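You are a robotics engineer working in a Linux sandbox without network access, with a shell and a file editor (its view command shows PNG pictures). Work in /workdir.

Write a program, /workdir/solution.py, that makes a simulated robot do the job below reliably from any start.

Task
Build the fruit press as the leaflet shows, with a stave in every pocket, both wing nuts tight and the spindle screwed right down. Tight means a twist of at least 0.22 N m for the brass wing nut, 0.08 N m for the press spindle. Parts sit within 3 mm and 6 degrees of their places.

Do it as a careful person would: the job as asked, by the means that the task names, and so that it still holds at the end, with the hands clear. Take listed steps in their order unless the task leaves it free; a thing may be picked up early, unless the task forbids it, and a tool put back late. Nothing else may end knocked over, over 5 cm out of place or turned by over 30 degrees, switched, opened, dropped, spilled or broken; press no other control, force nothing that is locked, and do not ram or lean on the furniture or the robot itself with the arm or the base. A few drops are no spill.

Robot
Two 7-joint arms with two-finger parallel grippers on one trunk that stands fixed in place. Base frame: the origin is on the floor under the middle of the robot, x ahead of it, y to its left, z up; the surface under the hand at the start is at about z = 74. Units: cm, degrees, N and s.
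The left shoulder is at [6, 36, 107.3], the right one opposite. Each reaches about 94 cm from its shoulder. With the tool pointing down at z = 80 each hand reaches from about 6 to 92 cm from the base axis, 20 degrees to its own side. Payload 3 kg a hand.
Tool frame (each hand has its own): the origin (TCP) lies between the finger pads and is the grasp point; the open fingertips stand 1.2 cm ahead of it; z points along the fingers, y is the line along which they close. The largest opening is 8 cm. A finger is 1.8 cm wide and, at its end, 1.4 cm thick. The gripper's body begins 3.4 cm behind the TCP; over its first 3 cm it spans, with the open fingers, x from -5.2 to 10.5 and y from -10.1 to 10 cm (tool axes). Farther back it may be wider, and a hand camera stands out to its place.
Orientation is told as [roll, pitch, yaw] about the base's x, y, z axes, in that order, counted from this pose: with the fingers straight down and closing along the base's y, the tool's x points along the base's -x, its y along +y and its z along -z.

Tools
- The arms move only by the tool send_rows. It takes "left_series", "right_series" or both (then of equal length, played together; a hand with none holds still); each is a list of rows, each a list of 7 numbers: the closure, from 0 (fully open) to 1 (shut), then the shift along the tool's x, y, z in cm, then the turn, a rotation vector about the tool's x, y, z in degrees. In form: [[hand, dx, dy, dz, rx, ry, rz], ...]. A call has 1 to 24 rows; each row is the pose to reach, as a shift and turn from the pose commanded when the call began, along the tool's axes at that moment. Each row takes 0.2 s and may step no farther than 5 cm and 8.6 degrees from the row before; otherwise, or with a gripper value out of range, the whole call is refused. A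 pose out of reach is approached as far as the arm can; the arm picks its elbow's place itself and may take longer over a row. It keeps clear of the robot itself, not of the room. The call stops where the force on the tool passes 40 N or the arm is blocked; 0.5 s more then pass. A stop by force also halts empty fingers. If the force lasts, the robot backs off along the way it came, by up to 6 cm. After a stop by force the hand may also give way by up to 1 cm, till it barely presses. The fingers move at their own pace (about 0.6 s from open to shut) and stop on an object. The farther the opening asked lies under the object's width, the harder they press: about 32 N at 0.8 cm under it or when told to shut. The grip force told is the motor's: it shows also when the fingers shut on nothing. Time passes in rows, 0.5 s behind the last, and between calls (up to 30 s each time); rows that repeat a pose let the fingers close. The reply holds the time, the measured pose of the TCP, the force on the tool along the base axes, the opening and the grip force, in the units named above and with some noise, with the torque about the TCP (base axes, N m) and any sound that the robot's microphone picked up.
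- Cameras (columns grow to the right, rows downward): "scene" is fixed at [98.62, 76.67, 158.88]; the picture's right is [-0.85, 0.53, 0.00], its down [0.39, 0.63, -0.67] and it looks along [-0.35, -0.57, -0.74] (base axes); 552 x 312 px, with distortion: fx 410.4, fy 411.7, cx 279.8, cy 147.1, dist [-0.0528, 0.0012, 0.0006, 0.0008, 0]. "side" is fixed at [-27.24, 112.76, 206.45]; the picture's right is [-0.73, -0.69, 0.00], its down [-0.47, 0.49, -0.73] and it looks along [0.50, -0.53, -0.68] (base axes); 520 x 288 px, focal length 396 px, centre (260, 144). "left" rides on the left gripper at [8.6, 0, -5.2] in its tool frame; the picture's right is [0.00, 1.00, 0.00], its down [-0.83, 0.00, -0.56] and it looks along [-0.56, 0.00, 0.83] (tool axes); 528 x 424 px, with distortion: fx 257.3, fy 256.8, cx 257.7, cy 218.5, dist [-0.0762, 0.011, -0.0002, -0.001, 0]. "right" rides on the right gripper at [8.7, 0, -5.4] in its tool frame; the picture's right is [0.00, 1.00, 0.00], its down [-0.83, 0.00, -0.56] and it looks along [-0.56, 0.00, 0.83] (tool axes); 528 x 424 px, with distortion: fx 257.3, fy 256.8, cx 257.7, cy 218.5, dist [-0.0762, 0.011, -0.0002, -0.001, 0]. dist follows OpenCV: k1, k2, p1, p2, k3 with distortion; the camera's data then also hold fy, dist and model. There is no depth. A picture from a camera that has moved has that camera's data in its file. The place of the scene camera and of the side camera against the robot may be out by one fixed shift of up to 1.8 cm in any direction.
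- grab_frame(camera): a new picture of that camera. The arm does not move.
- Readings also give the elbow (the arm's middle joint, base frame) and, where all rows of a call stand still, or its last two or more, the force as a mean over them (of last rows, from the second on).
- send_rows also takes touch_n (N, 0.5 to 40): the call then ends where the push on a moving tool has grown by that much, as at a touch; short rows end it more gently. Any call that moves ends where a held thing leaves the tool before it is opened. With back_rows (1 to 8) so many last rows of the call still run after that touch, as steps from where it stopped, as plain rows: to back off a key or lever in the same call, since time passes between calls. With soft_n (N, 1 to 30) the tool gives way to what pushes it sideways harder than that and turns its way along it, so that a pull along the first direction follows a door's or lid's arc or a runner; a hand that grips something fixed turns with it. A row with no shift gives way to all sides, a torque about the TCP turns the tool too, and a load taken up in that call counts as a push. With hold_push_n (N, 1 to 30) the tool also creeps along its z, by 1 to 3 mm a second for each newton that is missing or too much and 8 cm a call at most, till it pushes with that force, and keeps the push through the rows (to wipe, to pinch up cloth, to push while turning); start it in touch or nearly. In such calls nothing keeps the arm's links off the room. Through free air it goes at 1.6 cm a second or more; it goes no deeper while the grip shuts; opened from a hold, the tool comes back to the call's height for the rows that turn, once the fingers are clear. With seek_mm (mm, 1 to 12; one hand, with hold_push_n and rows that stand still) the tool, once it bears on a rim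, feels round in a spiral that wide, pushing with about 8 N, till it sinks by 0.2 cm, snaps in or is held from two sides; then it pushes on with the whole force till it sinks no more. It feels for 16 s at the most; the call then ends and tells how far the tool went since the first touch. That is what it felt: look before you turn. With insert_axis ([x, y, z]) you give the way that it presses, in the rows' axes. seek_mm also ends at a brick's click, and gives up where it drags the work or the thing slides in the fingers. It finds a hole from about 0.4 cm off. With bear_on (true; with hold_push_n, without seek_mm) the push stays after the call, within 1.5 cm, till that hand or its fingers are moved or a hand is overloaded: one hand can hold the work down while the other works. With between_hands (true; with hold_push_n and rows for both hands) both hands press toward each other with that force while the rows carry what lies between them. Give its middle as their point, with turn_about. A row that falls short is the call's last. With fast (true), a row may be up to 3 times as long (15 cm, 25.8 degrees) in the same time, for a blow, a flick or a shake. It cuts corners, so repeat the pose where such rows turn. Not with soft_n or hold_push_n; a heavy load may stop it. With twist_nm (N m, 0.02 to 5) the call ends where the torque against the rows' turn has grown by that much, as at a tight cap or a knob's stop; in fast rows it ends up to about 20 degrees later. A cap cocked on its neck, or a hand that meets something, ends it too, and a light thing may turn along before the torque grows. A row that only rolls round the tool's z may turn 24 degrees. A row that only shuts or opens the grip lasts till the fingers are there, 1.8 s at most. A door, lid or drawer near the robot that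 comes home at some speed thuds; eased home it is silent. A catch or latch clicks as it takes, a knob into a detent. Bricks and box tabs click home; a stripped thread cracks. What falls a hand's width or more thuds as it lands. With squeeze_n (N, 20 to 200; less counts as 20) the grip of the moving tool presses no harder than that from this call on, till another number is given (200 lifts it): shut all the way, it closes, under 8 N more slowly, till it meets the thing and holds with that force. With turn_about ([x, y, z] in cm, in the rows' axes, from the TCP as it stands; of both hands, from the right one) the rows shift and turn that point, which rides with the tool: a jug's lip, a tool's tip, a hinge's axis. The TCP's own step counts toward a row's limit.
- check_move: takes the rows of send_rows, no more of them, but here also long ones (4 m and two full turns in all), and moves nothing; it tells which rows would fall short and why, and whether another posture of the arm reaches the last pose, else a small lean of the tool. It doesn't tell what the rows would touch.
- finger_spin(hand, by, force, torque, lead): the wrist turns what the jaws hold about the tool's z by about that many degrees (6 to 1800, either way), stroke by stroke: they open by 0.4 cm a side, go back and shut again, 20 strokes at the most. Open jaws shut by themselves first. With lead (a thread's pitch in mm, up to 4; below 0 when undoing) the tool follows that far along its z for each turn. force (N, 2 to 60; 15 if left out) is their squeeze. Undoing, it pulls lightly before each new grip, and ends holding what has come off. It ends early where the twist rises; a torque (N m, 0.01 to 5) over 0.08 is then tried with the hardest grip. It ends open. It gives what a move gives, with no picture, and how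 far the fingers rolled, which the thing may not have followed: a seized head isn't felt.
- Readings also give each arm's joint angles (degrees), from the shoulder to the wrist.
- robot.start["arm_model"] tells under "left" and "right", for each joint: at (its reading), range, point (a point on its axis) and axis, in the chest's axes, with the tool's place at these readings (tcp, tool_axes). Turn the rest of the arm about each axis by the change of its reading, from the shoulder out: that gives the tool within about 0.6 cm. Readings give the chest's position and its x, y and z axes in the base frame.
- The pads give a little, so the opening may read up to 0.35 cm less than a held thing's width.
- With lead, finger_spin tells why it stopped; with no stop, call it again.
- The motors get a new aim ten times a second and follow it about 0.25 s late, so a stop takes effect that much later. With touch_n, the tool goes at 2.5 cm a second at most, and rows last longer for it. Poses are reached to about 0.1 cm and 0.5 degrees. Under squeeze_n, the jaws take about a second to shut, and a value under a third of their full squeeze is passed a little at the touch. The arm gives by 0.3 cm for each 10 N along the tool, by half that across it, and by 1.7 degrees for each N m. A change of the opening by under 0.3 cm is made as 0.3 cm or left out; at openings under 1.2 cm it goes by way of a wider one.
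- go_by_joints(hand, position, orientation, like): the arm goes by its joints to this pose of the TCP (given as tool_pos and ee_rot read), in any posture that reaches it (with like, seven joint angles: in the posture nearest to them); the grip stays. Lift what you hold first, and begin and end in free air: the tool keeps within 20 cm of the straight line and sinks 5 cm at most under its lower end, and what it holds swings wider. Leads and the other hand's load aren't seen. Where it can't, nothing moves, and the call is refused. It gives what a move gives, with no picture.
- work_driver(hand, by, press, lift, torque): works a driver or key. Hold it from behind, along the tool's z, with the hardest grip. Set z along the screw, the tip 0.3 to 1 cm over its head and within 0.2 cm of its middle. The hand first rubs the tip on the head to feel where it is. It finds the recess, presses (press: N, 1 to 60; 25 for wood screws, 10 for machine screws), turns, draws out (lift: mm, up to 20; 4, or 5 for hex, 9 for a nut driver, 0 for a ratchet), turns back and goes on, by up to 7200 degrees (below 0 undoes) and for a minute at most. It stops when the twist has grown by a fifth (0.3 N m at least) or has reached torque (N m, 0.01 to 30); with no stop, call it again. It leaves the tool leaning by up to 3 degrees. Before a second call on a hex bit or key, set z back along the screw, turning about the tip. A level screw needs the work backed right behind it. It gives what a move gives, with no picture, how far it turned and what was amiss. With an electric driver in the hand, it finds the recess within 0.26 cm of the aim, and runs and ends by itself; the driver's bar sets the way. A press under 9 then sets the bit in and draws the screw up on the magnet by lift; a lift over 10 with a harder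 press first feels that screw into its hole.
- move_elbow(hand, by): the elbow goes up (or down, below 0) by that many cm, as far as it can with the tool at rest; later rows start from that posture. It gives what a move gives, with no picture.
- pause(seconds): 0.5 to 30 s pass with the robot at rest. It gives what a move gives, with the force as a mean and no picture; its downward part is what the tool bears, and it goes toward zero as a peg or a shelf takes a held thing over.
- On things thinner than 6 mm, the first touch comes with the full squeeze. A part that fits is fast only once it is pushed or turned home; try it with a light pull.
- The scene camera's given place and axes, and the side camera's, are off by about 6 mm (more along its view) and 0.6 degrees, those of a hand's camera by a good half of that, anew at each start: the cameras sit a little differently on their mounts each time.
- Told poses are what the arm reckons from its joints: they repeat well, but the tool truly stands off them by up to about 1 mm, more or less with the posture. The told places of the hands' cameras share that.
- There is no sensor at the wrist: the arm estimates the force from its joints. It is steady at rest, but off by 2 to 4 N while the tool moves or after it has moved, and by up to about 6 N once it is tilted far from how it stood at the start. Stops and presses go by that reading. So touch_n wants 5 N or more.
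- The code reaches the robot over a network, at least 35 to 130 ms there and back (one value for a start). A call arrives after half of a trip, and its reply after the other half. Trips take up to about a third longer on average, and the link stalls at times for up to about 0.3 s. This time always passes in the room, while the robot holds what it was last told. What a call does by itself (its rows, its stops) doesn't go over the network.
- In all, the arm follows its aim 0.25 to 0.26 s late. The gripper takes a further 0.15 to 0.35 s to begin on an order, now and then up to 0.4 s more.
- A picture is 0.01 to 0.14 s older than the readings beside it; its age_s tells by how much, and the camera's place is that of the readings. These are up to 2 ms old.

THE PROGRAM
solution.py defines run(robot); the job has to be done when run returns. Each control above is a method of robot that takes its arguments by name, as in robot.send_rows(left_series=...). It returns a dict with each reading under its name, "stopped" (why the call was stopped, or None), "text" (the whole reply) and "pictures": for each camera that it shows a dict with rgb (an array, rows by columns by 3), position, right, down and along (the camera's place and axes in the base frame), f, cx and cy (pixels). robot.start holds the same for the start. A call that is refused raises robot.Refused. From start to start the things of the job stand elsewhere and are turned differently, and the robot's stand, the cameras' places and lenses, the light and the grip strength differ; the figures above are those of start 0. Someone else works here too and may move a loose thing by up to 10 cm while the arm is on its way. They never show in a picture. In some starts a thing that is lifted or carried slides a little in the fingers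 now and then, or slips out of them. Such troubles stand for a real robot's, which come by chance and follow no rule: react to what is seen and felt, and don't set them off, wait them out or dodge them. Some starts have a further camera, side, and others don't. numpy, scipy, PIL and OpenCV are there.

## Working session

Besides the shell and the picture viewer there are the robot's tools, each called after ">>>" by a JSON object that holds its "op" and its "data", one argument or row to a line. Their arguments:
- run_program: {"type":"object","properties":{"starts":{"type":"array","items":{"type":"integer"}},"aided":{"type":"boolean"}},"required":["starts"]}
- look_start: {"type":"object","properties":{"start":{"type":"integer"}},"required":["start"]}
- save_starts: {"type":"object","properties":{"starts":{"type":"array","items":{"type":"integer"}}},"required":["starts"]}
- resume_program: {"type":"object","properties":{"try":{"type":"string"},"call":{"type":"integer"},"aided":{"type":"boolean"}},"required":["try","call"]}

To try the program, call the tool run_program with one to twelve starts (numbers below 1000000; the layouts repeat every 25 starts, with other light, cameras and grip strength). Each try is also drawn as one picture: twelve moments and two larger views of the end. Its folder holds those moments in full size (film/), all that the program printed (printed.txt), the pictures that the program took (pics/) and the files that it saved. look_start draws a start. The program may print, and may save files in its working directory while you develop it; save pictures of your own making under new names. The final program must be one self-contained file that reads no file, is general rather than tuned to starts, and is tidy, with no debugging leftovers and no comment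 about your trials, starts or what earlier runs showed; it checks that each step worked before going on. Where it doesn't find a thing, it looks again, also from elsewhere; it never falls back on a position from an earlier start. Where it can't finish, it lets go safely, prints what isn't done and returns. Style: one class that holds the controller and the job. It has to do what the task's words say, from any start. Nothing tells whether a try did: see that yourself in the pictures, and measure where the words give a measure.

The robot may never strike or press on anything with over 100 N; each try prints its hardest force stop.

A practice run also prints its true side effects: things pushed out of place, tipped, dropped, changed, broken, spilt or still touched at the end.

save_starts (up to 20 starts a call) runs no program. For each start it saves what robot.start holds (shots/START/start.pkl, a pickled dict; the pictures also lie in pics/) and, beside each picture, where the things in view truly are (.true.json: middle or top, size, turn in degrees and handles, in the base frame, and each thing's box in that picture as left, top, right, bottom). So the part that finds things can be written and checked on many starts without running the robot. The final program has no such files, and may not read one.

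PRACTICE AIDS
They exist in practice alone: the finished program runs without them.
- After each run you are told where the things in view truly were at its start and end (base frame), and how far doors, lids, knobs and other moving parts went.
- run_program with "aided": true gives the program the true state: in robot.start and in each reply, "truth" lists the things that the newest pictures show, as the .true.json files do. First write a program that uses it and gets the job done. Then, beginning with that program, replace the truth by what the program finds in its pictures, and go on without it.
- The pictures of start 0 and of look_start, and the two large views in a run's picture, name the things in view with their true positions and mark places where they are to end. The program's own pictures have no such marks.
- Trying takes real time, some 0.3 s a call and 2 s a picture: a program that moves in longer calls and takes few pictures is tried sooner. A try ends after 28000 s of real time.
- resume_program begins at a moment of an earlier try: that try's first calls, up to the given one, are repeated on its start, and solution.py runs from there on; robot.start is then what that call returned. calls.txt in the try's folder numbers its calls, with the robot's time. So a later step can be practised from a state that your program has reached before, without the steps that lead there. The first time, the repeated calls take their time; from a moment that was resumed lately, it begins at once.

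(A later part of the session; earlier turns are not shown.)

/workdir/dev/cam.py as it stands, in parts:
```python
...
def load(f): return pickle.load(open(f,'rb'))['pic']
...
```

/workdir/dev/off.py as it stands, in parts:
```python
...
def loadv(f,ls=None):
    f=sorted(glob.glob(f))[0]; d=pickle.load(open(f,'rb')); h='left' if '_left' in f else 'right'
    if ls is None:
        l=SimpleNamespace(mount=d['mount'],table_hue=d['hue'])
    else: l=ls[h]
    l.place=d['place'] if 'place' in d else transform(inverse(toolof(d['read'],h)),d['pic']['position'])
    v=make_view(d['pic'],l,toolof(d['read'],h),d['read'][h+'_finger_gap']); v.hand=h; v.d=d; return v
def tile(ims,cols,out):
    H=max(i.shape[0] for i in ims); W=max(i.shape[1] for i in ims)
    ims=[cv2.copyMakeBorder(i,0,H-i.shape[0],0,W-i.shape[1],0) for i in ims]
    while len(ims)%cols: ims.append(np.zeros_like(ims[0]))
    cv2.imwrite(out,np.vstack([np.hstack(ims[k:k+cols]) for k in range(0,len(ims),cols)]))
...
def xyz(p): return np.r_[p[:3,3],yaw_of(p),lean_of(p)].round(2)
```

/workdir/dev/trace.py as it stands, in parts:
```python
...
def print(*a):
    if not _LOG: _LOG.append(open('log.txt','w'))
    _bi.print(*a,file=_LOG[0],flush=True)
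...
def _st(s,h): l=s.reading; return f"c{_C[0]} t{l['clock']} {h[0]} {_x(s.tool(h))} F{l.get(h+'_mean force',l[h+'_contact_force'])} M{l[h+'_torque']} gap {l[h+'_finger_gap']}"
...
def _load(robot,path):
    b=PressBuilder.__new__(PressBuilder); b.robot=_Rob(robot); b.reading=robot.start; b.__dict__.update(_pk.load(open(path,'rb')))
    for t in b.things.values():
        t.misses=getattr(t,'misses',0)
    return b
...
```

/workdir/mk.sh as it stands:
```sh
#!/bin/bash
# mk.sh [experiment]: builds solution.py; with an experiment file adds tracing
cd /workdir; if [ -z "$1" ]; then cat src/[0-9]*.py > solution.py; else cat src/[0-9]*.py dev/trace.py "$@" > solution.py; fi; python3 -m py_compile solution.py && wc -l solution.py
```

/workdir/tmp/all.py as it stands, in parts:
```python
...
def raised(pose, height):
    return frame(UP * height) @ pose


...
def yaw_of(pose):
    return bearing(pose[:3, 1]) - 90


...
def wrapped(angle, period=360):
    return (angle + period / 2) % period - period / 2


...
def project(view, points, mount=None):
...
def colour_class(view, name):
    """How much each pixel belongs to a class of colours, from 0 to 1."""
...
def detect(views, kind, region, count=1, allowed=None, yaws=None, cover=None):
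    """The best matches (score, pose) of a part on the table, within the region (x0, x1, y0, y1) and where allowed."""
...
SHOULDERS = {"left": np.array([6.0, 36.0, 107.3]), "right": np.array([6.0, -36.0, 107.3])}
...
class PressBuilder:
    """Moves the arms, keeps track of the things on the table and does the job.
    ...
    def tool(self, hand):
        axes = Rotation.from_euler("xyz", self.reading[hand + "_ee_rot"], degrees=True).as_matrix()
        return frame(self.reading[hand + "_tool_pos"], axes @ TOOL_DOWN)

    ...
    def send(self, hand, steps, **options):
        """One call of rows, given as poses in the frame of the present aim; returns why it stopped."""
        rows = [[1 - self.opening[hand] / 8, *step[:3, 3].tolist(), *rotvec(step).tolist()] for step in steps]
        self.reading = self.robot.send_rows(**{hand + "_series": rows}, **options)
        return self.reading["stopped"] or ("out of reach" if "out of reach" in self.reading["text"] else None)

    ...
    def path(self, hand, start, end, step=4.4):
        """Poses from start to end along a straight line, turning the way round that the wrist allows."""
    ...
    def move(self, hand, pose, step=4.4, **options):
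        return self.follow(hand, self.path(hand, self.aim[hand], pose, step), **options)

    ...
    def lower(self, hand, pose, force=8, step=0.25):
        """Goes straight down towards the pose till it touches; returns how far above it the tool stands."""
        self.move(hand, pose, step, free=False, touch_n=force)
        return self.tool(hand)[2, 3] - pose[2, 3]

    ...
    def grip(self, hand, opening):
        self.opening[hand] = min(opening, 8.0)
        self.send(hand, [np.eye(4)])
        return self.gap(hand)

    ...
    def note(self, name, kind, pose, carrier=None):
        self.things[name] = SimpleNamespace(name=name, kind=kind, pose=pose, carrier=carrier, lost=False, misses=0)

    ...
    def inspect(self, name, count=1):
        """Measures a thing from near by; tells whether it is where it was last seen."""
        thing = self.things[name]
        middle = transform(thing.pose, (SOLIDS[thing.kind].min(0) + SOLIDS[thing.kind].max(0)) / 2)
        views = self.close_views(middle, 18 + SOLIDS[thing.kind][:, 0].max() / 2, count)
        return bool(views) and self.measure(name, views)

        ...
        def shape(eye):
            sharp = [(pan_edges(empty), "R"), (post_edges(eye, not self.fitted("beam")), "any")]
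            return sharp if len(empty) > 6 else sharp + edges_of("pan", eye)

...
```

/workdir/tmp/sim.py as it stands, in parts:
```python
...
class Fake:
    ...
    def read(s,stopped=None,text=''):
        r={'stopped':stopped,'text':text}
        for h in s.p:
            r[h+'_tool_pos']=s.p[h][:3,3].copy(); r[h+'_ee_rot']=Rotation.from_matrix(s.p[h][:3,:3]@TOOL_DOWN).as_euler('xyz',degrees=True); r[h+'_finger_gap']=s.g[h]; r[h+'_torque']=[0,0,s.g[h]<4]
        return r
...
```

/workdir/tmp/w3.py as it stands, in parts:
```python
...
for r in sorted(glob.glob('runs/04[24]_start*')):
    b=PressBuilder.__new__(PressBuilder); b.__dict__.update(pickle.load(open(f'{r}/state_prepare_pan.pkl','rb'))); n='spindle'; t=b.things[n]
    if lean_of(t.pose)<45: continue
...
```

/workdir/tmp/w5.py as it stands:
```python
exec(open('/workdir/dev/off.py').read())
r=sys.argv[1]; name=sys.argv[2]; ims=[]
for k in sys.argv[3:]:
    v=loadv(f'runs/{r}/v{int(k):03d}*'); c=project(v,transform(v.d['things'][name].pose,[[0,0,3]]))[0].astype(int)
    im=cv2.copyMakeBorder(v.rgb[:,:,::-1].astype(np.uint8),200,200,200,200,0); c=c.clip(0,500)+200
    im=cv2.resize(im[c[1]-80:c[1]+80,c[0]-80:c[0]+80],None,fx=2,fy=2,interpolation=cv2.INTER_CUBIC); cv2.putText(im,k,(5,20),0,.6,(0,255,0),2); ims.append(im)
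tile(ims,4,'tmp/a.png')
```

View /workdir/tmp/a.png

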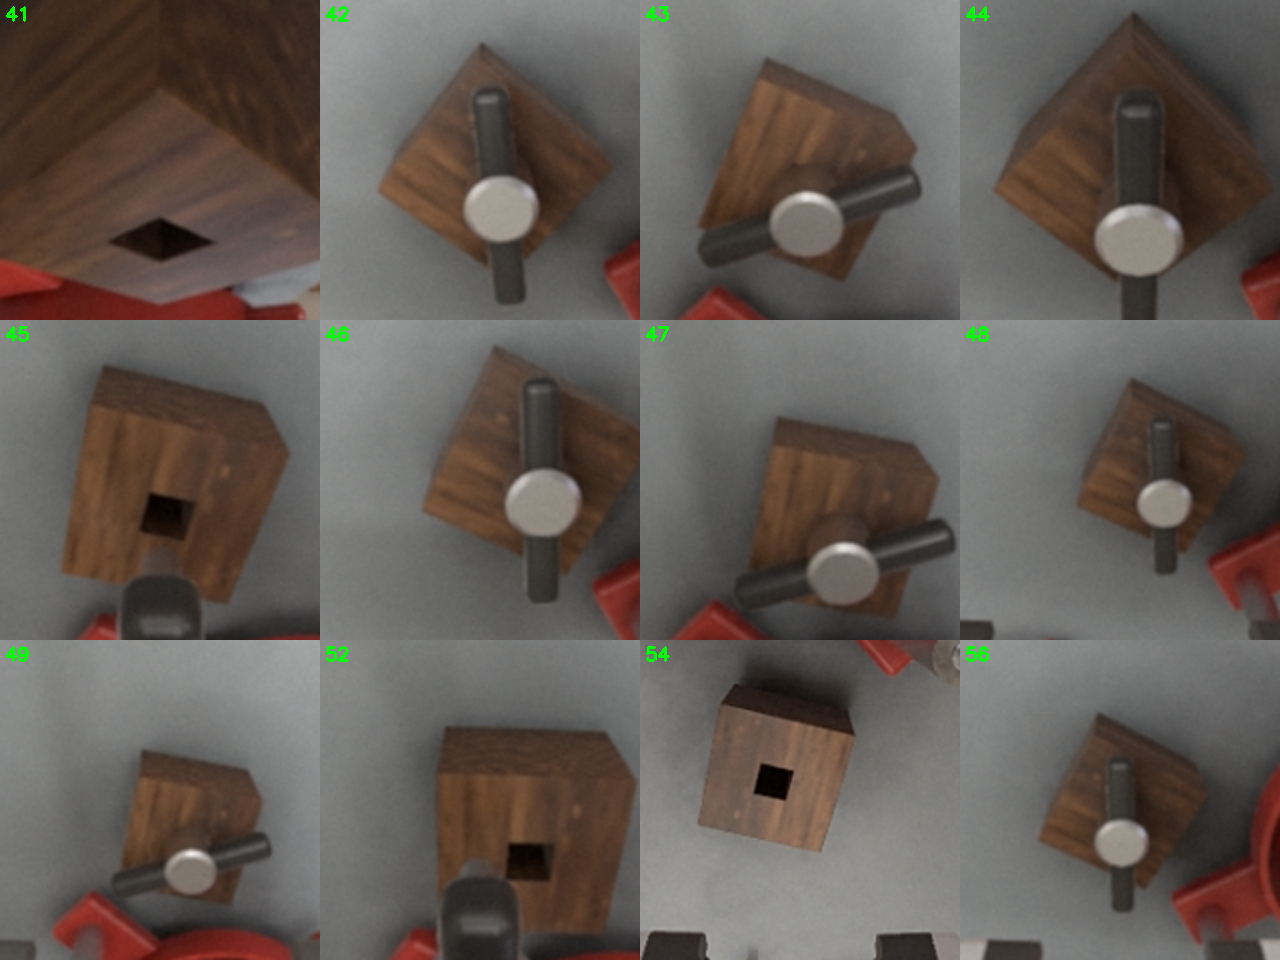

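```bash
cd /workdir; ls runs/045_start61/ | grep -E "^v0(5|6)" | tr '\n' ' '; python3 tmp/w5.py 045_start61 block 58 59 60 61 62 63 64 65; sed -n '205,216p;272,282p' runs/045_start61/calls.txt | cut -c1-260
```

```text
v050_right.pkl v051_right.pkl v052_right.pkl v053_left.pkl v054_left.pkl v055_left.pkl v056_right.pkl v057_right.pkl v058_right.pkl v059_right.pkl v060_right.pkl v061_right.pkl v062_right.pkl v063_right.pkl v064_right.pkl v065_right.pkl v066_left.pkl v067_left.pkl v068_left.pkl v069_left.pkl 205 353.4 s send_rows
206 353.5 s grab_frame
207 355.5 s send_rows
208 356.3 s send_rows
209 359.7 s send_rows
210 361.3 s send_rows
211 362.3 s send_rows
212 365.7 s send_rows
213 366.6 s send_rows
214 366.6 s grab_frame
215 370.3 s send_rows
216 371.1 s send_rows
272 462.2 s send_rows
273 463.0 s send_rows
274 466.4 s send_rows
275 467.6 s send_rows
276 468.6 s send_rows
277 471.9 s send_rows
278 472.7 s send_rows
279 472.8 s grab_frame
280 476.4 s send_rows
281 477.2 s send_rows
282 477.3 s grab_frame
```

View /workdir/tmp/a.png

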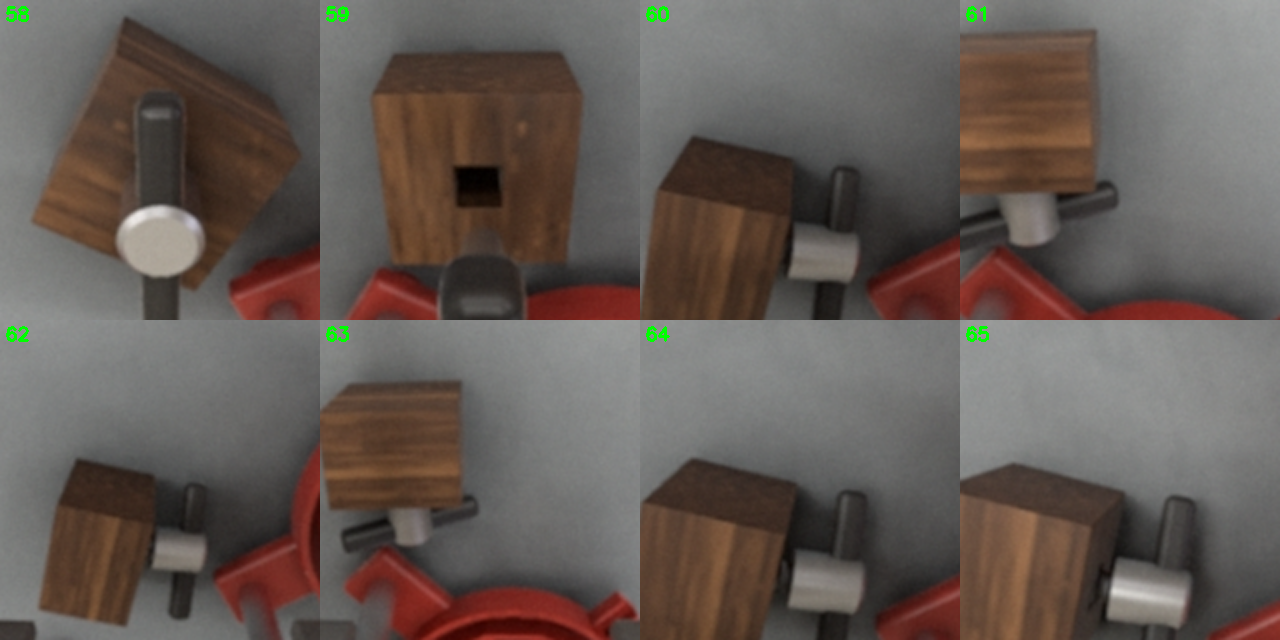

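```bash
cd /workdir; for f in runs/0{34,36,37,42,44,45}_start*/log.txt; do sed -n "/===== lay_out/,/== STATE lay_out/p" $f | grep -v -E "fit share|shown_at|grip|hold" | awk -v f=${f:5:11} '/took spindle/ && /   0\.  \] c/{t=substr($0,1,75); getline a; getline b; print f, t, "|", substr(a,5,16), substr(a,index(a,"] c")+2,62), "|", substr(b,1,50)}'; done | cut -c1-230; grep -c "" runs/045_start61/log.txt; ls runs/045_start61/film; cat runs/045_start61/calls.txt | head -3
```

```text
045_start61   took spindle cost 0.1 at [  70.14   -9.48   74.57 -167.09    0.  ] c203 t | lower left 0.01  c209 t359.7 r [70.21 -9.71 83.07 72.8   0.45] F[-1.4, 1.4, -1. | Trouble: the spindle does not stand in its block.
045_start61   took spindle cost 0.1 at [  69.08   -7.79   74.53 -170.57    0.  ] c268 t | lower left -0.08 c274 t466.4 r [69.04 -7.87 82.93 69.9   0.67] F[-0.7, 0.5, -2. | Trouble: the spindle does not stand in its block.
813
00_0s.png
01_54s.png
02_99s.png
03_163s.png
04_229s.png
05_360s.png
06_502s.png
07_724s.png
08_847s.png
09_1042s.png
10_1218s.png
11_1475s.png
1 2.6 s send_rows
2 4.6 s send_rows
3 5.4 s send_rows
```

```bash
cd /workdir; python3 - <<'E'
import cv2,numpy as np
a=[cv2.imread(f'runs/045_start61/film/{n}') for n in ('05_360s.png','06_502s.png')]; print(a[0].shape)
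h,w=a[0].shape[:2]
c=[cv2.resize(i[int(.05*h):int(.6*h),int(.35*w):int(.68*w)],None,fx=3.2,fy=3.2,interpolation=cv2.INTER_CUBIC) for i in a]
cv2.imwrite('tmp/a.png',np.hstack(c))
E
```

```text
(400, 640, 3)
```

View /workdir/tmp/a.png

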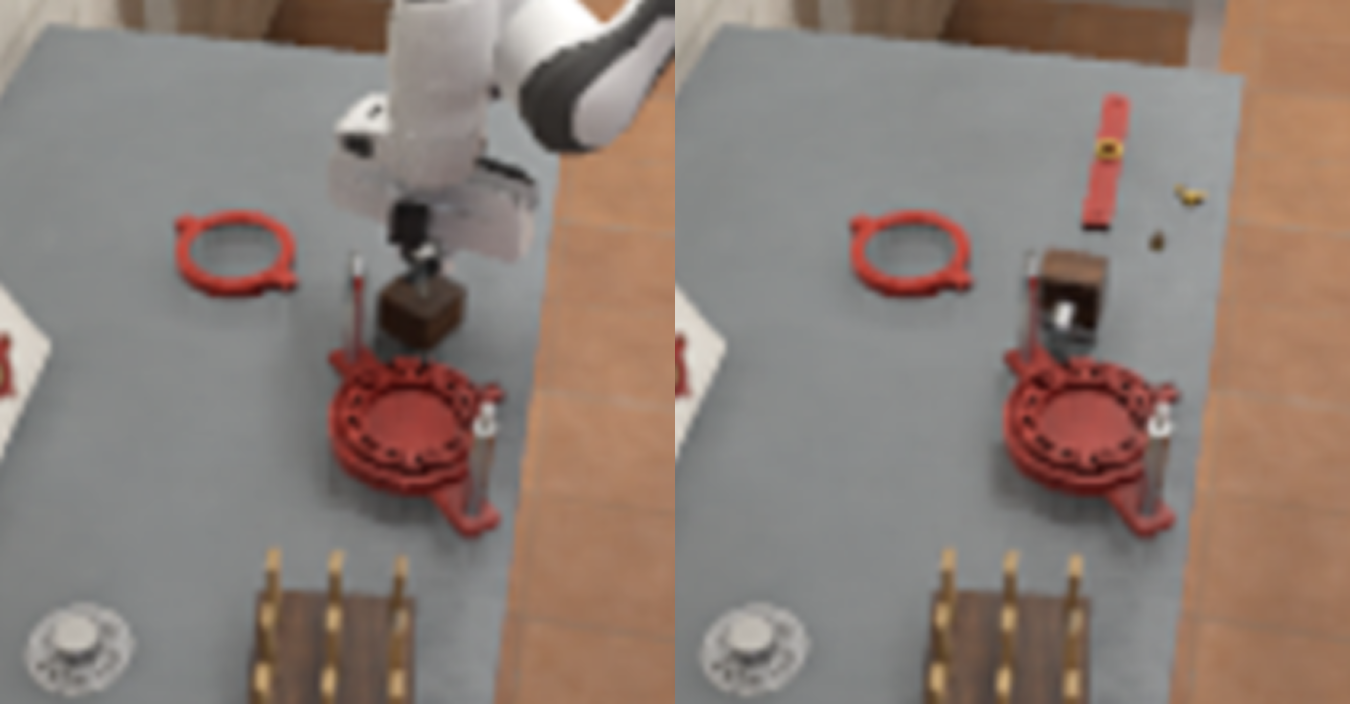

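```bash
cd /workdir; cat > tmp/w6.py <<'E'
exec(open('/workdir/dev/off.py').read())
import re
for r in sorted(glob.glob('runs/04[245]_start*')):
    if not os.path.exists(f'{r}/state_lay_out.pkl'): continue
    A=pickle.load(open(f'{r}/state_prepare_pan.pkl','rb'))['things']; B=pickle.load(open(f'{r}/state_lay_out.pkl','rb'))['things']
    s=open(f'{r}/log.txt').read(); s=s[s.index('===== lay_out'):s.index('== STATE lay_out')]
    L=s.split('\n'); rel=[]
    for i,l in enumerate(L):
        if l.startswith('    hold'):
            m=next((x for x in L[i:i+8] if 'lower left' in x),None)
            if m: rel.append([float(x) for x in re.search(r' [lr] \[([^\]]*)\]',m).group(1).split()])
    if not rel: continue
    sp,bl=B['spindle'].pose,B['block'].pose; t=rel[-1]
    print(r[5:],'release lean %.0f yaw-block %.0f'%(t[4],(t[3]-yaw_of(bl))%90),'| after: yaw-block %.0f'%((yaw_of(sp)-yaw_of(bl))%90),'turned %.0f'%wrapped(yaw_of(sp)-t[3],90),'off',(sp-bl)[:3,3].round(2))
E
python3 tmp/w6.py
```

```text
042_start25 release lean 50 yaw-block 75 | after: yaw-block 76 turned 1 off [0.44 0.67 0.51]
042_start26 release lean 50 yaw-block 14 | after: yaw-block 14 turned -0 off [-0.08  0.82  0.51]
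042_start27 release lean 50 yaw-block 90 | after: yaw-block 0 turned 1 off [-0.16  0.78  0.52]
042_start28 release lean 50 yaw-block 15 | after: yaw-block 15 turned -0 off [-0.12  0.69  0.48]
042_start29 release lean 50 yaw-block 1 | after: yaw-block 1 turned 0 off [0.06 0.5  0.58]
042_start30 release lean 50 yaw-block 0 | after: yaw-block 0 turned -0 off [-0.02  0.85  0.5 ]
042_start32 release lean 51 yaw-block 89 | after: yaw-block 89 turned 0 off [-0.01  0.79  0.52]
042_start33 release lean 50 yaw-block 90 | after: yaw-block 1 turned 1 off [-0.01  0.62  0.52]
042_start34 release lean 50 yaw-block 75 | after: yaw-block 76 turned 0 off [-0.32  0.58  0.55]
042_start36 release lean 50 yaw-block 76 | after: yaw-block 62 turned -13 off [ 1.19 -1.13  0.86]
044_start38 release lean 50 yaw-block 75 | after: yaw-block 75 turned -0 off [0.1  0.51 0.51]
044_start39 release lean 50 yaw-block 75 | after: yaw-block 75 turned 0 off [0.24 0.47 0.52]
044_start40 release lean 50 yaw-block 45 | after: yaw-block 44 turned -0 off [-0.04  0.59  0.5 ]
044_start42 release lean 50 yaw-block 90 | after: yaw-block 90 turned -0 off [0.13 0.41 0.53]
044_start44 release lean 50 yaw-block 61 | after: yaw-block 60 turned -0 off [0.37 0.7  0.53]
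044_start45 release lean 50 yaw-block 75 | after: yaw-block 76 turned 1 off [0.16 0.56 0.54]
044_start46 release lean 51 yaw-block 75 | after: yaw-block 75 turned -0 off [0.13 0.48 0.54]
044_start47 release lean 50 yaw-block 60 | after: yaw-block 60 turned 0 off [ 0.19 -0.58  0.58]
044_start48 release lean 50 yaw-block 16 | after: yaw-block 16 turned -1 off [ 0.15 -0.41  0.49]
044_start49 release lean 51 yaw-block 74 | after: yaw-block 74 turned -0 off [0.09 0.42 0.48]
045_start50 release lean 50 yaw-block 75 | after: yaw-block 76 turned 0 off [0.34 0.42 0.57]
045_start51 release lean 50 yaw-block 59 | after: yaw-block 58 turned -1 off [-0.22  0.63  0.55]
045_start52 release lean 51 yaw-block 1 | after: yaw-block 1 turned 0 off [-0.18  0.55  0.53]
045_start53 release lean 50 yaw-block 15 | after: yaw-block 15 turned -0 off [-0.2   0.46  0.57]
045_start54 release lean 50 yaw-block 0 | after: yaw-block 1 turned 0 off [0.09 0.54 0.5 ]
045_start55 release lean 50 yaw-block 0 | after: yaw-block 1 turned 1 off [0.13 0.43 0.53]
045_start57 release lean 51 yaw-block 90 | after: yaw-block 0 turned 0 off [-0.08  0.43  0.52]
045_start58 release lean 50 yaw-block 0 | after: yaw-block 90 turned -0 off [0.12 0.38 0.54]
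045_start59 release lean 50 yaw-block 76 | after: yaw-block 77 turned 1 off [0.01 0.4  0.53]
045_start60 release lean 50 yaw-block 90 | after: yaw-block 90 turned -0 off [0.13 0.52 0.53]
045_start61 release lean 1 yaw-block 89 | after: yaw-block 20 turned 21 off [4.79 7.29 1.19]
```

```bash
cd /workdir; cat > dev/x10.py <<'E'
def run(robot):
    b=_load(robot,'/workdir/runs/045_start61/state_prepare_pan.pkl'); h='right'
    b.aim={k:b.tool(k) for k in SHOULDERS}; b.opening[h]=0
    b.note('spindle','spindle',raised(b.things['block'].pose,.57),'block')
    def snap(t):
        for c in('scene','right'):
            p=b.robot.grab_frame(camera=c)['pictures'][c]; cv2.imwrite(f's_{t}_{c}.png',p['rgb'][:,:,::-1])
        print(t,_st(b,h),b.reading['text'][-150:].replace('\n','|')); _bi.print(t,_st(b,h))
    snap('0'); b.grip(h,5.0); snap('1'); b.move(h,raised(b.aim[h],6)); snap('2'); b.send(h,[np.eye(4)]*3); snap('3')
    b.inspect('spindle',1); snap('4')
E
./mk.sh dev/x10.py
```

```text
1929 solution.py
```

>>> {"op": "resume_program", "data": {
  "try": "045_start61",
  "call": 209,
  "aided": true
}}

```text
start 61: the program ran to its end; ended at 369 s after 16 calls; force stops 0; side effects: press block tipped; press block was pushed out of place; picture: runs/046_start61/film.png
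truly, at the start (base frame, cm): press pan middle [79.6, 11.2, 81.7], turned 2.0 degrees; drain plate middle [92.3, 34.9, 75.3], turned -69.0 degrees; beech stave middle [64.7, 44.2, 79.0], turned -82.0 degrees; beech stave middle [65.5, 38.8, 79.0], turned -82.0 degrees; beech stave middle [66.2, 33.5, 79.0], turned -82.0 degrees; beech stave middle [66.9, 28.1, 79.0], turned -82.0 degrees; beech stave middle [69.7, 44.8, 79.0], turned -82.0 degrees; beech stave middle [70.4, 39.5, 79.0], turned -82.0 degrees; beech stave middle [71.1, 34.1, 79.0], turned -82.0 degrees; beech stave middle [71.9, 28.8, 79.0], turned -82.0 degrees; beech stave middle [74.7, 45.5, 79.0], turned -82.0 degrees; beech stave middle [75.4, 40.2, 79.0], turned -82.0 degrees; beech stave middle [76.1, 34.8, 79.0], turned -82.0 degrees; beech stave middle [76.8, 29.5, 79.0], turned -82.0 degrees; red hoop middle [91.2, -16.2, 74.8], turned -120.0 degrees; pressure plate middle [91.5, 60.5, 76.7], turned 133.0 degrees
truly, at the end (base frame, cm): press pan middle [67.9, 6.7, 81.7], turned -52.0 degrees; drain plate middle [92.3, 34.9, 75.3], turned -69.0 degrees; beech stave middle [64.7, 44.2, 79.0], turned -82.0 degrees; beech stave middle [65.5, 38.8, 79.0], turned -82.0 degrees; beech stave middle [66.2, 33.5, 79.0], turned -82.0 degrees; beech stave middle [66.9, 28.1, 79.0], turned -82.0 degrees; beech stave middle [69.7, 44.8, 79.0], turned -82.0 degrees; beech stave middle [70.4, 39.5, 79.0], turned -82.0 degrees; beech stave middle [71.1, 34.1, 79.0], turned -82.0 degrees; beech stave middle [71.9, 28.8, 79.0], turned -82.0 degrees; beech stave middle [74.7, 45.5, 79.0], turned -82.0 degrees; beech stave middle [75.4, 40.2, 79.0], turned -82.0 degrees; beech stave middle [76.1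, 34.8, 79.0], turned -82.0 degrees; beech stave middle [76.8, 29.5, 79.0], turned -82.0 degrees; red hoop middle [91.2, -16.2, 74.8], turned -120.0 degrees; pressure plate middle [91.5, 60.5, 76.7], turned 133.0 degrees
0 c2 t359.7 r [70.2  -9.7  83.05 72.8   0.45] F[-1.4, 1.4, -1.0] M[-0.16, -0.04, 0.2] gap 2.36
1 c5 t361.5 r [70.29 -9.72 83.29 72.4   0.41] F[-0.1, 0.68, 0.75] M[-0.08, 0.16, 0.01] gap 4.96
2 c8 t362.8 r [70.15 -9.66 89.07 72.5   0.45] F[-0.2, 0.1, -1.7] M[0.14, 0.11, -0.06] gap 4.96
3 c11 t364.2 r [70.15 -9.66 89.07 72.5   0.45] F[0.06, -0.17, -0.35] M[0.2, 0.11, -0.14] gap 4.96
4 c16 t368.6 r [69.99 -9.97 89.7   7.04 11.9 ] F[-0.94, 0.43, 0.28] M[-0.05, 0.11, 0.07] gap 4.96
```

```bash
cd /workdir; python3 - <<'E'
import cv2,numpy as np
R='runs/046_start61/'
top=[];bot=[]
for t in '0123':
    a=cv2.imread(R+f's_{t}_scene.png'); h,w=a.shape[:2]
    top.append(cv2.resize(a[int(.2*h):int(.5*h),int(.47*w):int(.64*w)],(320,320),interpolation=cv2.INTER_CUBIC))
    b=cv2.imread(R+f's_{t}_right.png'); bot.append(cv2.resize(b[60:380,100:420],(320,320)))
cv2.imwrite('tmp/a.png',np.vstack([np.hstack(top),np.hstack(bot)]))
E
```

```text
(no output)
```

View /workdir/tmp/a.png

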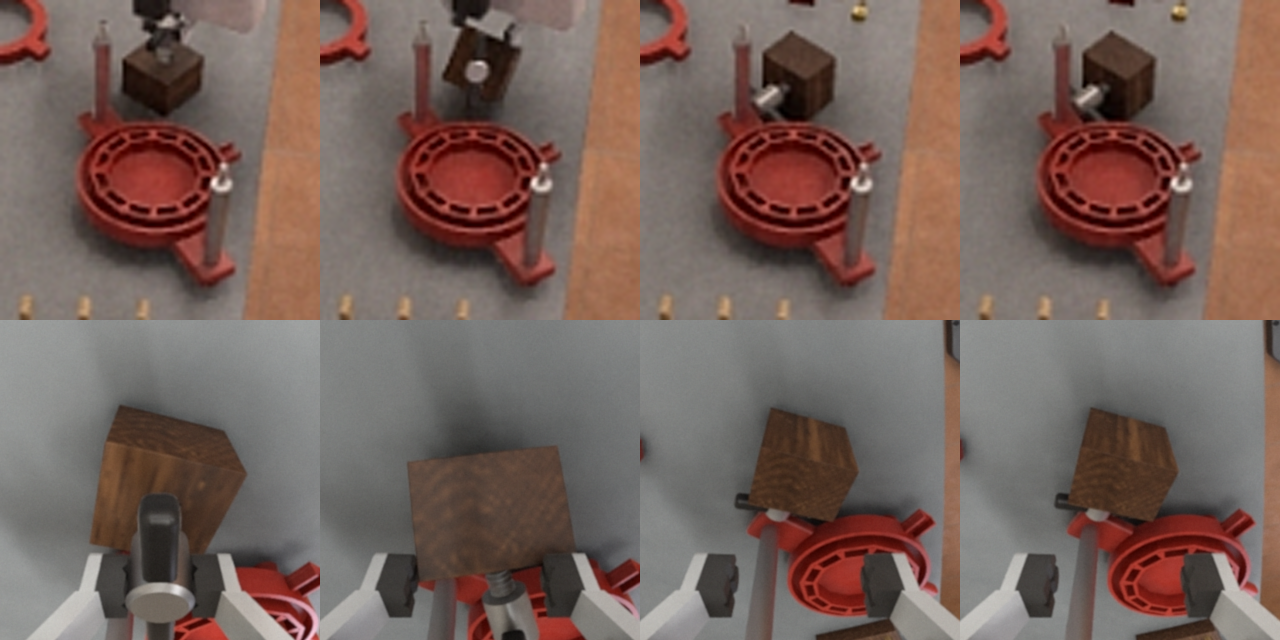

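```bash
cd /workdir; cat > dev/x10.py <<'E'
def run(robot):
    b=_load(robot,'/workdir/runs/045_start61/state_prepare_pan.pkl'); h='right'
    b.aim={k:b.tool(k) for k in SHOULDERS}; b.opening[h]=0
    def snap(t):
        for c in('right',):
            p=b.robot.grab_frame(camera=c)['pictures'][c]; cv2.imwrite(f's_{t}_{c}.png',p['rgb'][:,:,::-1])
        _bi.print(t,_st(b,h),[l for l in b.reading['text'].split('\n') if l.startswith(('heard','stopped'))])
    top=b.aim[h]
    _bi.print('left',b.lower(h,raised(top,-2.4),6)); snap('0'); b.grip(h,3.2); snap('1')
    b.grip(h,5.0); snap('2')
    b.grip(h,0); b.move(h,raised(b.aim[h],1.0),0.25); b.grip(h,3.0); snap('3')
    b.move(h,raised(b.aim[h],-1.0),0.25); b.grip(h,0); b.move(h,raised(b.aim[h],2.0),0.25); snap('4'); b.grip(h,3.0); snap('5')
    b.grip(h,5.0); snap('6'); b.move(h,raised(b.aim[h],6)); snap('7')
E
./mk.sh dev/x10.py
```

```text
1932 solution.py
```

>>> {"op": "resume_program", "data": {
  "try": "045_start61",
  "call": 209
}}

```text
start 61: the program ran to its end; ended at 378 s after 20 calls; force stops 1, the hardest at 40 N; side effects: press block tipped; press block was pushed out of place; picture: runs/047_start61/film.png
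truly, at the start (base frame, cm): press pan middle [79.6, 11.2, 81.7], turned 2.0 degrees; drain plate middle [92.3, 34.9, 75.3], turned -69.0 degrees; beech stave middle [64.7, 44.2, 79.0], turned -82.0 degrees; beech stave middle [65.5, 38.8, 79.0], turned -82.0 degrees; beech stave middle [66.2, 33.5, 79.0], turned -82.0 degrees; beech stave middle [66.9, 28.1, 79.0], turned -82.0 degrees; beech stave middle [69.7, 44.8, 79.0], turned -82.0 degrees; beech stave middle [70.4, 39.5, 79.0], turned -82.0 degrees; beech stave middle [71.1, 34.1, 79.0], turned -82.0 degrees; beech stave middle [71.9, 28.8, 79.0], turned -82.0 degrees; beech stave middle [74.7, 45.5, 79.0], turned -82.0 degrees; beech stave middle [75.4, 40.2, 79.0], turned -82.0 degrees; beech stave middle [76.1, 34.8, 79.0], turned -82.0 degrees; beech stave middle [76.8, 29.5, 79.0], turned -82.0 degrees; red hoop middle [91.2, -16.2, 74.8], turned -120.0 degrees; pressure plate middle [91.5, 60.5, 76.7], turned 133.0 degrees
truly, at the end (base frame, cm): press pan middle [67.9, 6.7, 81.7], turned -51.0 degrees; drain plate middle [92.3, 34.9, 75.3], turned -69.0 degrees; beech stave middle [64.7, 44.2, 79.0], turned -82.0 degrees; beech stave middle [65.5, 38.8, 79.0], turned -82.0 degrees; beech stave middle [66.2, 33.5, 79.0], turned -82.0 degrees; beech stave middle [66.9, 28.1, 79.0], turned -82.0 degrees; beech stave middle [69.7, 44.8, 79.0], turned -82.0 degrees; beech stave middle [70.4, 39.5, 79.0], turned -82.0 degrees; beech stave middle [71.1, 34.1, 79.0], turned -82.0 degrees; beech stave middle [71.9, 28.8, 79.0], turned -82.0 degrees; beech stave middle [74.7, 45.5, 79.0], turned -82.0 degrees; beech stave middle [75.4, 40.2, 79.0], turned -82.0 degrees; beech stave middle [76.1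, 34.8, 79.0], turned -82.0 degrees; beech stave middle [76.8, 29.5, 79.0], turned -82.0 degrees; red hoop middle [91.2, -16.2, 74.8], turned -120.0 degrees; pressure plate middle [91.5, 60.5, 76.7], turned 133.0 degrees
left 0.4000000000000057
0 c2 t362.4 r [70.19 -9.66 81.05 72.8   0.32] F[1.0, 1.2, 0.4] M[-0.19, 0.14, 0.07] gap 2.36 ["stopped in row 10 (right hand): the force on the tool changed by as much as was asked; the commanded pose now lies on the row's line, as far along as the tool got"]
1 c4 t364.1 r [70.19 -9.68 81.05 72.5   0.41] F[0.02, 0.68, 0.36] M[-0.16, 0.11, -0.06] gap 3.15 []
2 c6 t365.4 r [70.19 -9.68 81.04 72.5   0.41] F[-0.29, 0.64, 0.17] M[-0.16, 0.11, -0.05] gap 4.96 []
3 c10 t369.3 r [70.17 -9.75 82.05 72.5   0.32] F[-1.39, -0.34, -0.93] M[0.21, 0.17, 0.09] gap 2.96 []
4 c14 t374.0 r [70.21 -9.76 83.11 72.5   0.32] F[-0.8, 0.5, -2.5] M[-0.13, 0.11, -0.07] gap 1.18 []
5 c16 t375.2 r [70.21 -9.75 83.1  72.5   0.32] F[-1.17, 0.17, -1.21] M[0.0, 0.31, -0.06] gap 2.98 ['stopped in row 1 (right hand): the force on the tool passed its limit at 40 N (the readings are from after the stop); the commanded pose is now the measured one']
6 c18 t376.5 r [70.2  -9.77 83.19 72.5   0.32] F[0.36, 0.59, -0.62] M[0.01, 0.27, -0.02] gap 4.98 []
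7 c20 t377.7 r [70.13 -9.75 89.13 72.6   0.32] F[0.6, 0.2, -0.7] M[0.21, 0.22, 0.01] gap 4.98 []
```

```bash
cd /workdir; python3 - <<'E'
import cv2,numpy as np
R='runs/047_start61/'
b=[cv2.resize(cv2.imread(R+f's_{t}_right.png')[60:380,100:420],(300,300)) for t in '01234567']
cv2.imwrite('tmp/a.png',np.vstack([np.hstack(b[:4]),np.hstack(b[4:])]))
E
```

```text
(no output)
```

View /workdir/tmp/a.png

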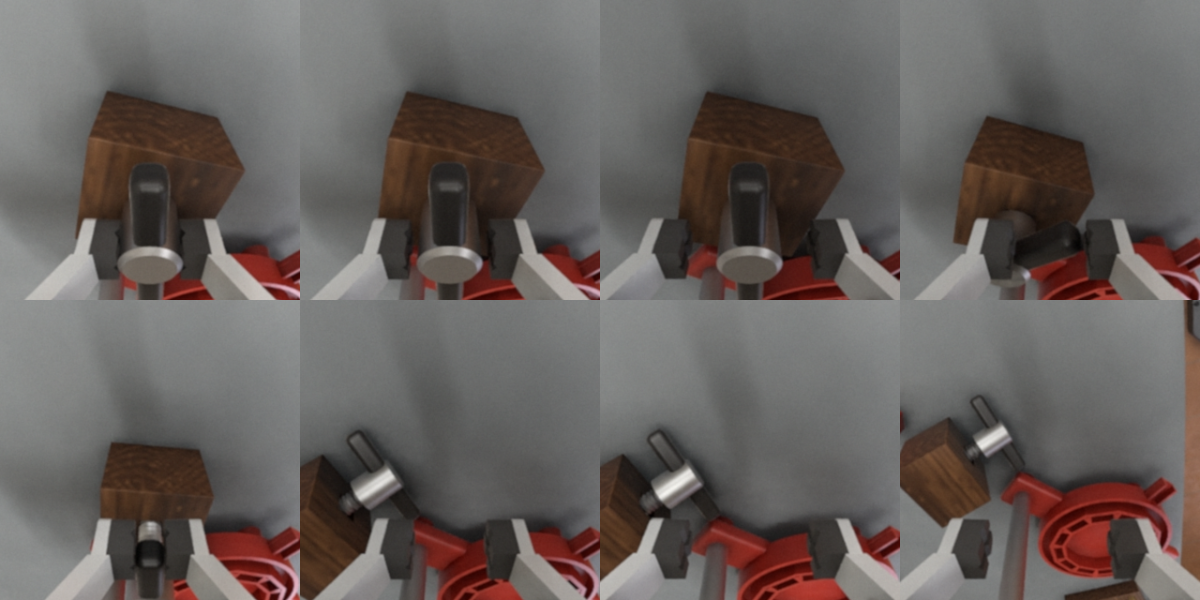

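```bash
cd /workdir
cat > tmp/w7.py <<'E'
exec(open('/workdir/dev/off.py').read())
R='runs/045_start56/'
b=PressBuilder.__new__(PressBuilder); b.__dict__.update(pickle.load(open(R+'state_survey.pkl','rb'))); b.load=None
V=b.first_views
print([(round(s,2),xyz(p)) for s,p in detect(V,'pan',(b.front-1,103,-72,68),3)], b.front, [v.lens.table_hue for v in V])
ims=[]
for k in (1,3,10,13):
    v=loadv(R+f'v{k:03d}*'); c=project(v,np.array([[73.2,1.7,78]]))[0].astype(int)+200
    im=cv2.copyMakeBorder(v.rgb[:,:,::-1].astype(np.uint8),200,200,200,200,0); v.lens.table_hue=b.lens[v.hand].table_hue
    m=cv2.copyMakeBorder(cv2.cvtColor((colour_class(v,'red')*255).astype(np.uint8),cv2.COLOR_GRAY2BGR),200,200,200,200,0)
    ims.append(np.vstack([i[c[1]-150:c[1]+150,c[0]-150:c[0]+150] for i in(im,m)]))
tile(ims,4,'tmp/a.png')
E
python3 tmp/w7.py
```

```text
[(0.61, array([70.5, -0.5, 74. , -8. ,  0. ])), (0.61, array([73.5 ,  0.25, 74.  ,  8.  ,  0.  ])), (0.58, array([  70.75,    3.5 ,   74.  , -168.  ,    0.  ]))] 52.75 [array([-0.019,  0.007], dtype=float32), array([-0.019,  0.007], dtype=float32), array([0.037, 0.061], dtype=float32), array([0.037, 0.061], dtype=float32)]
```

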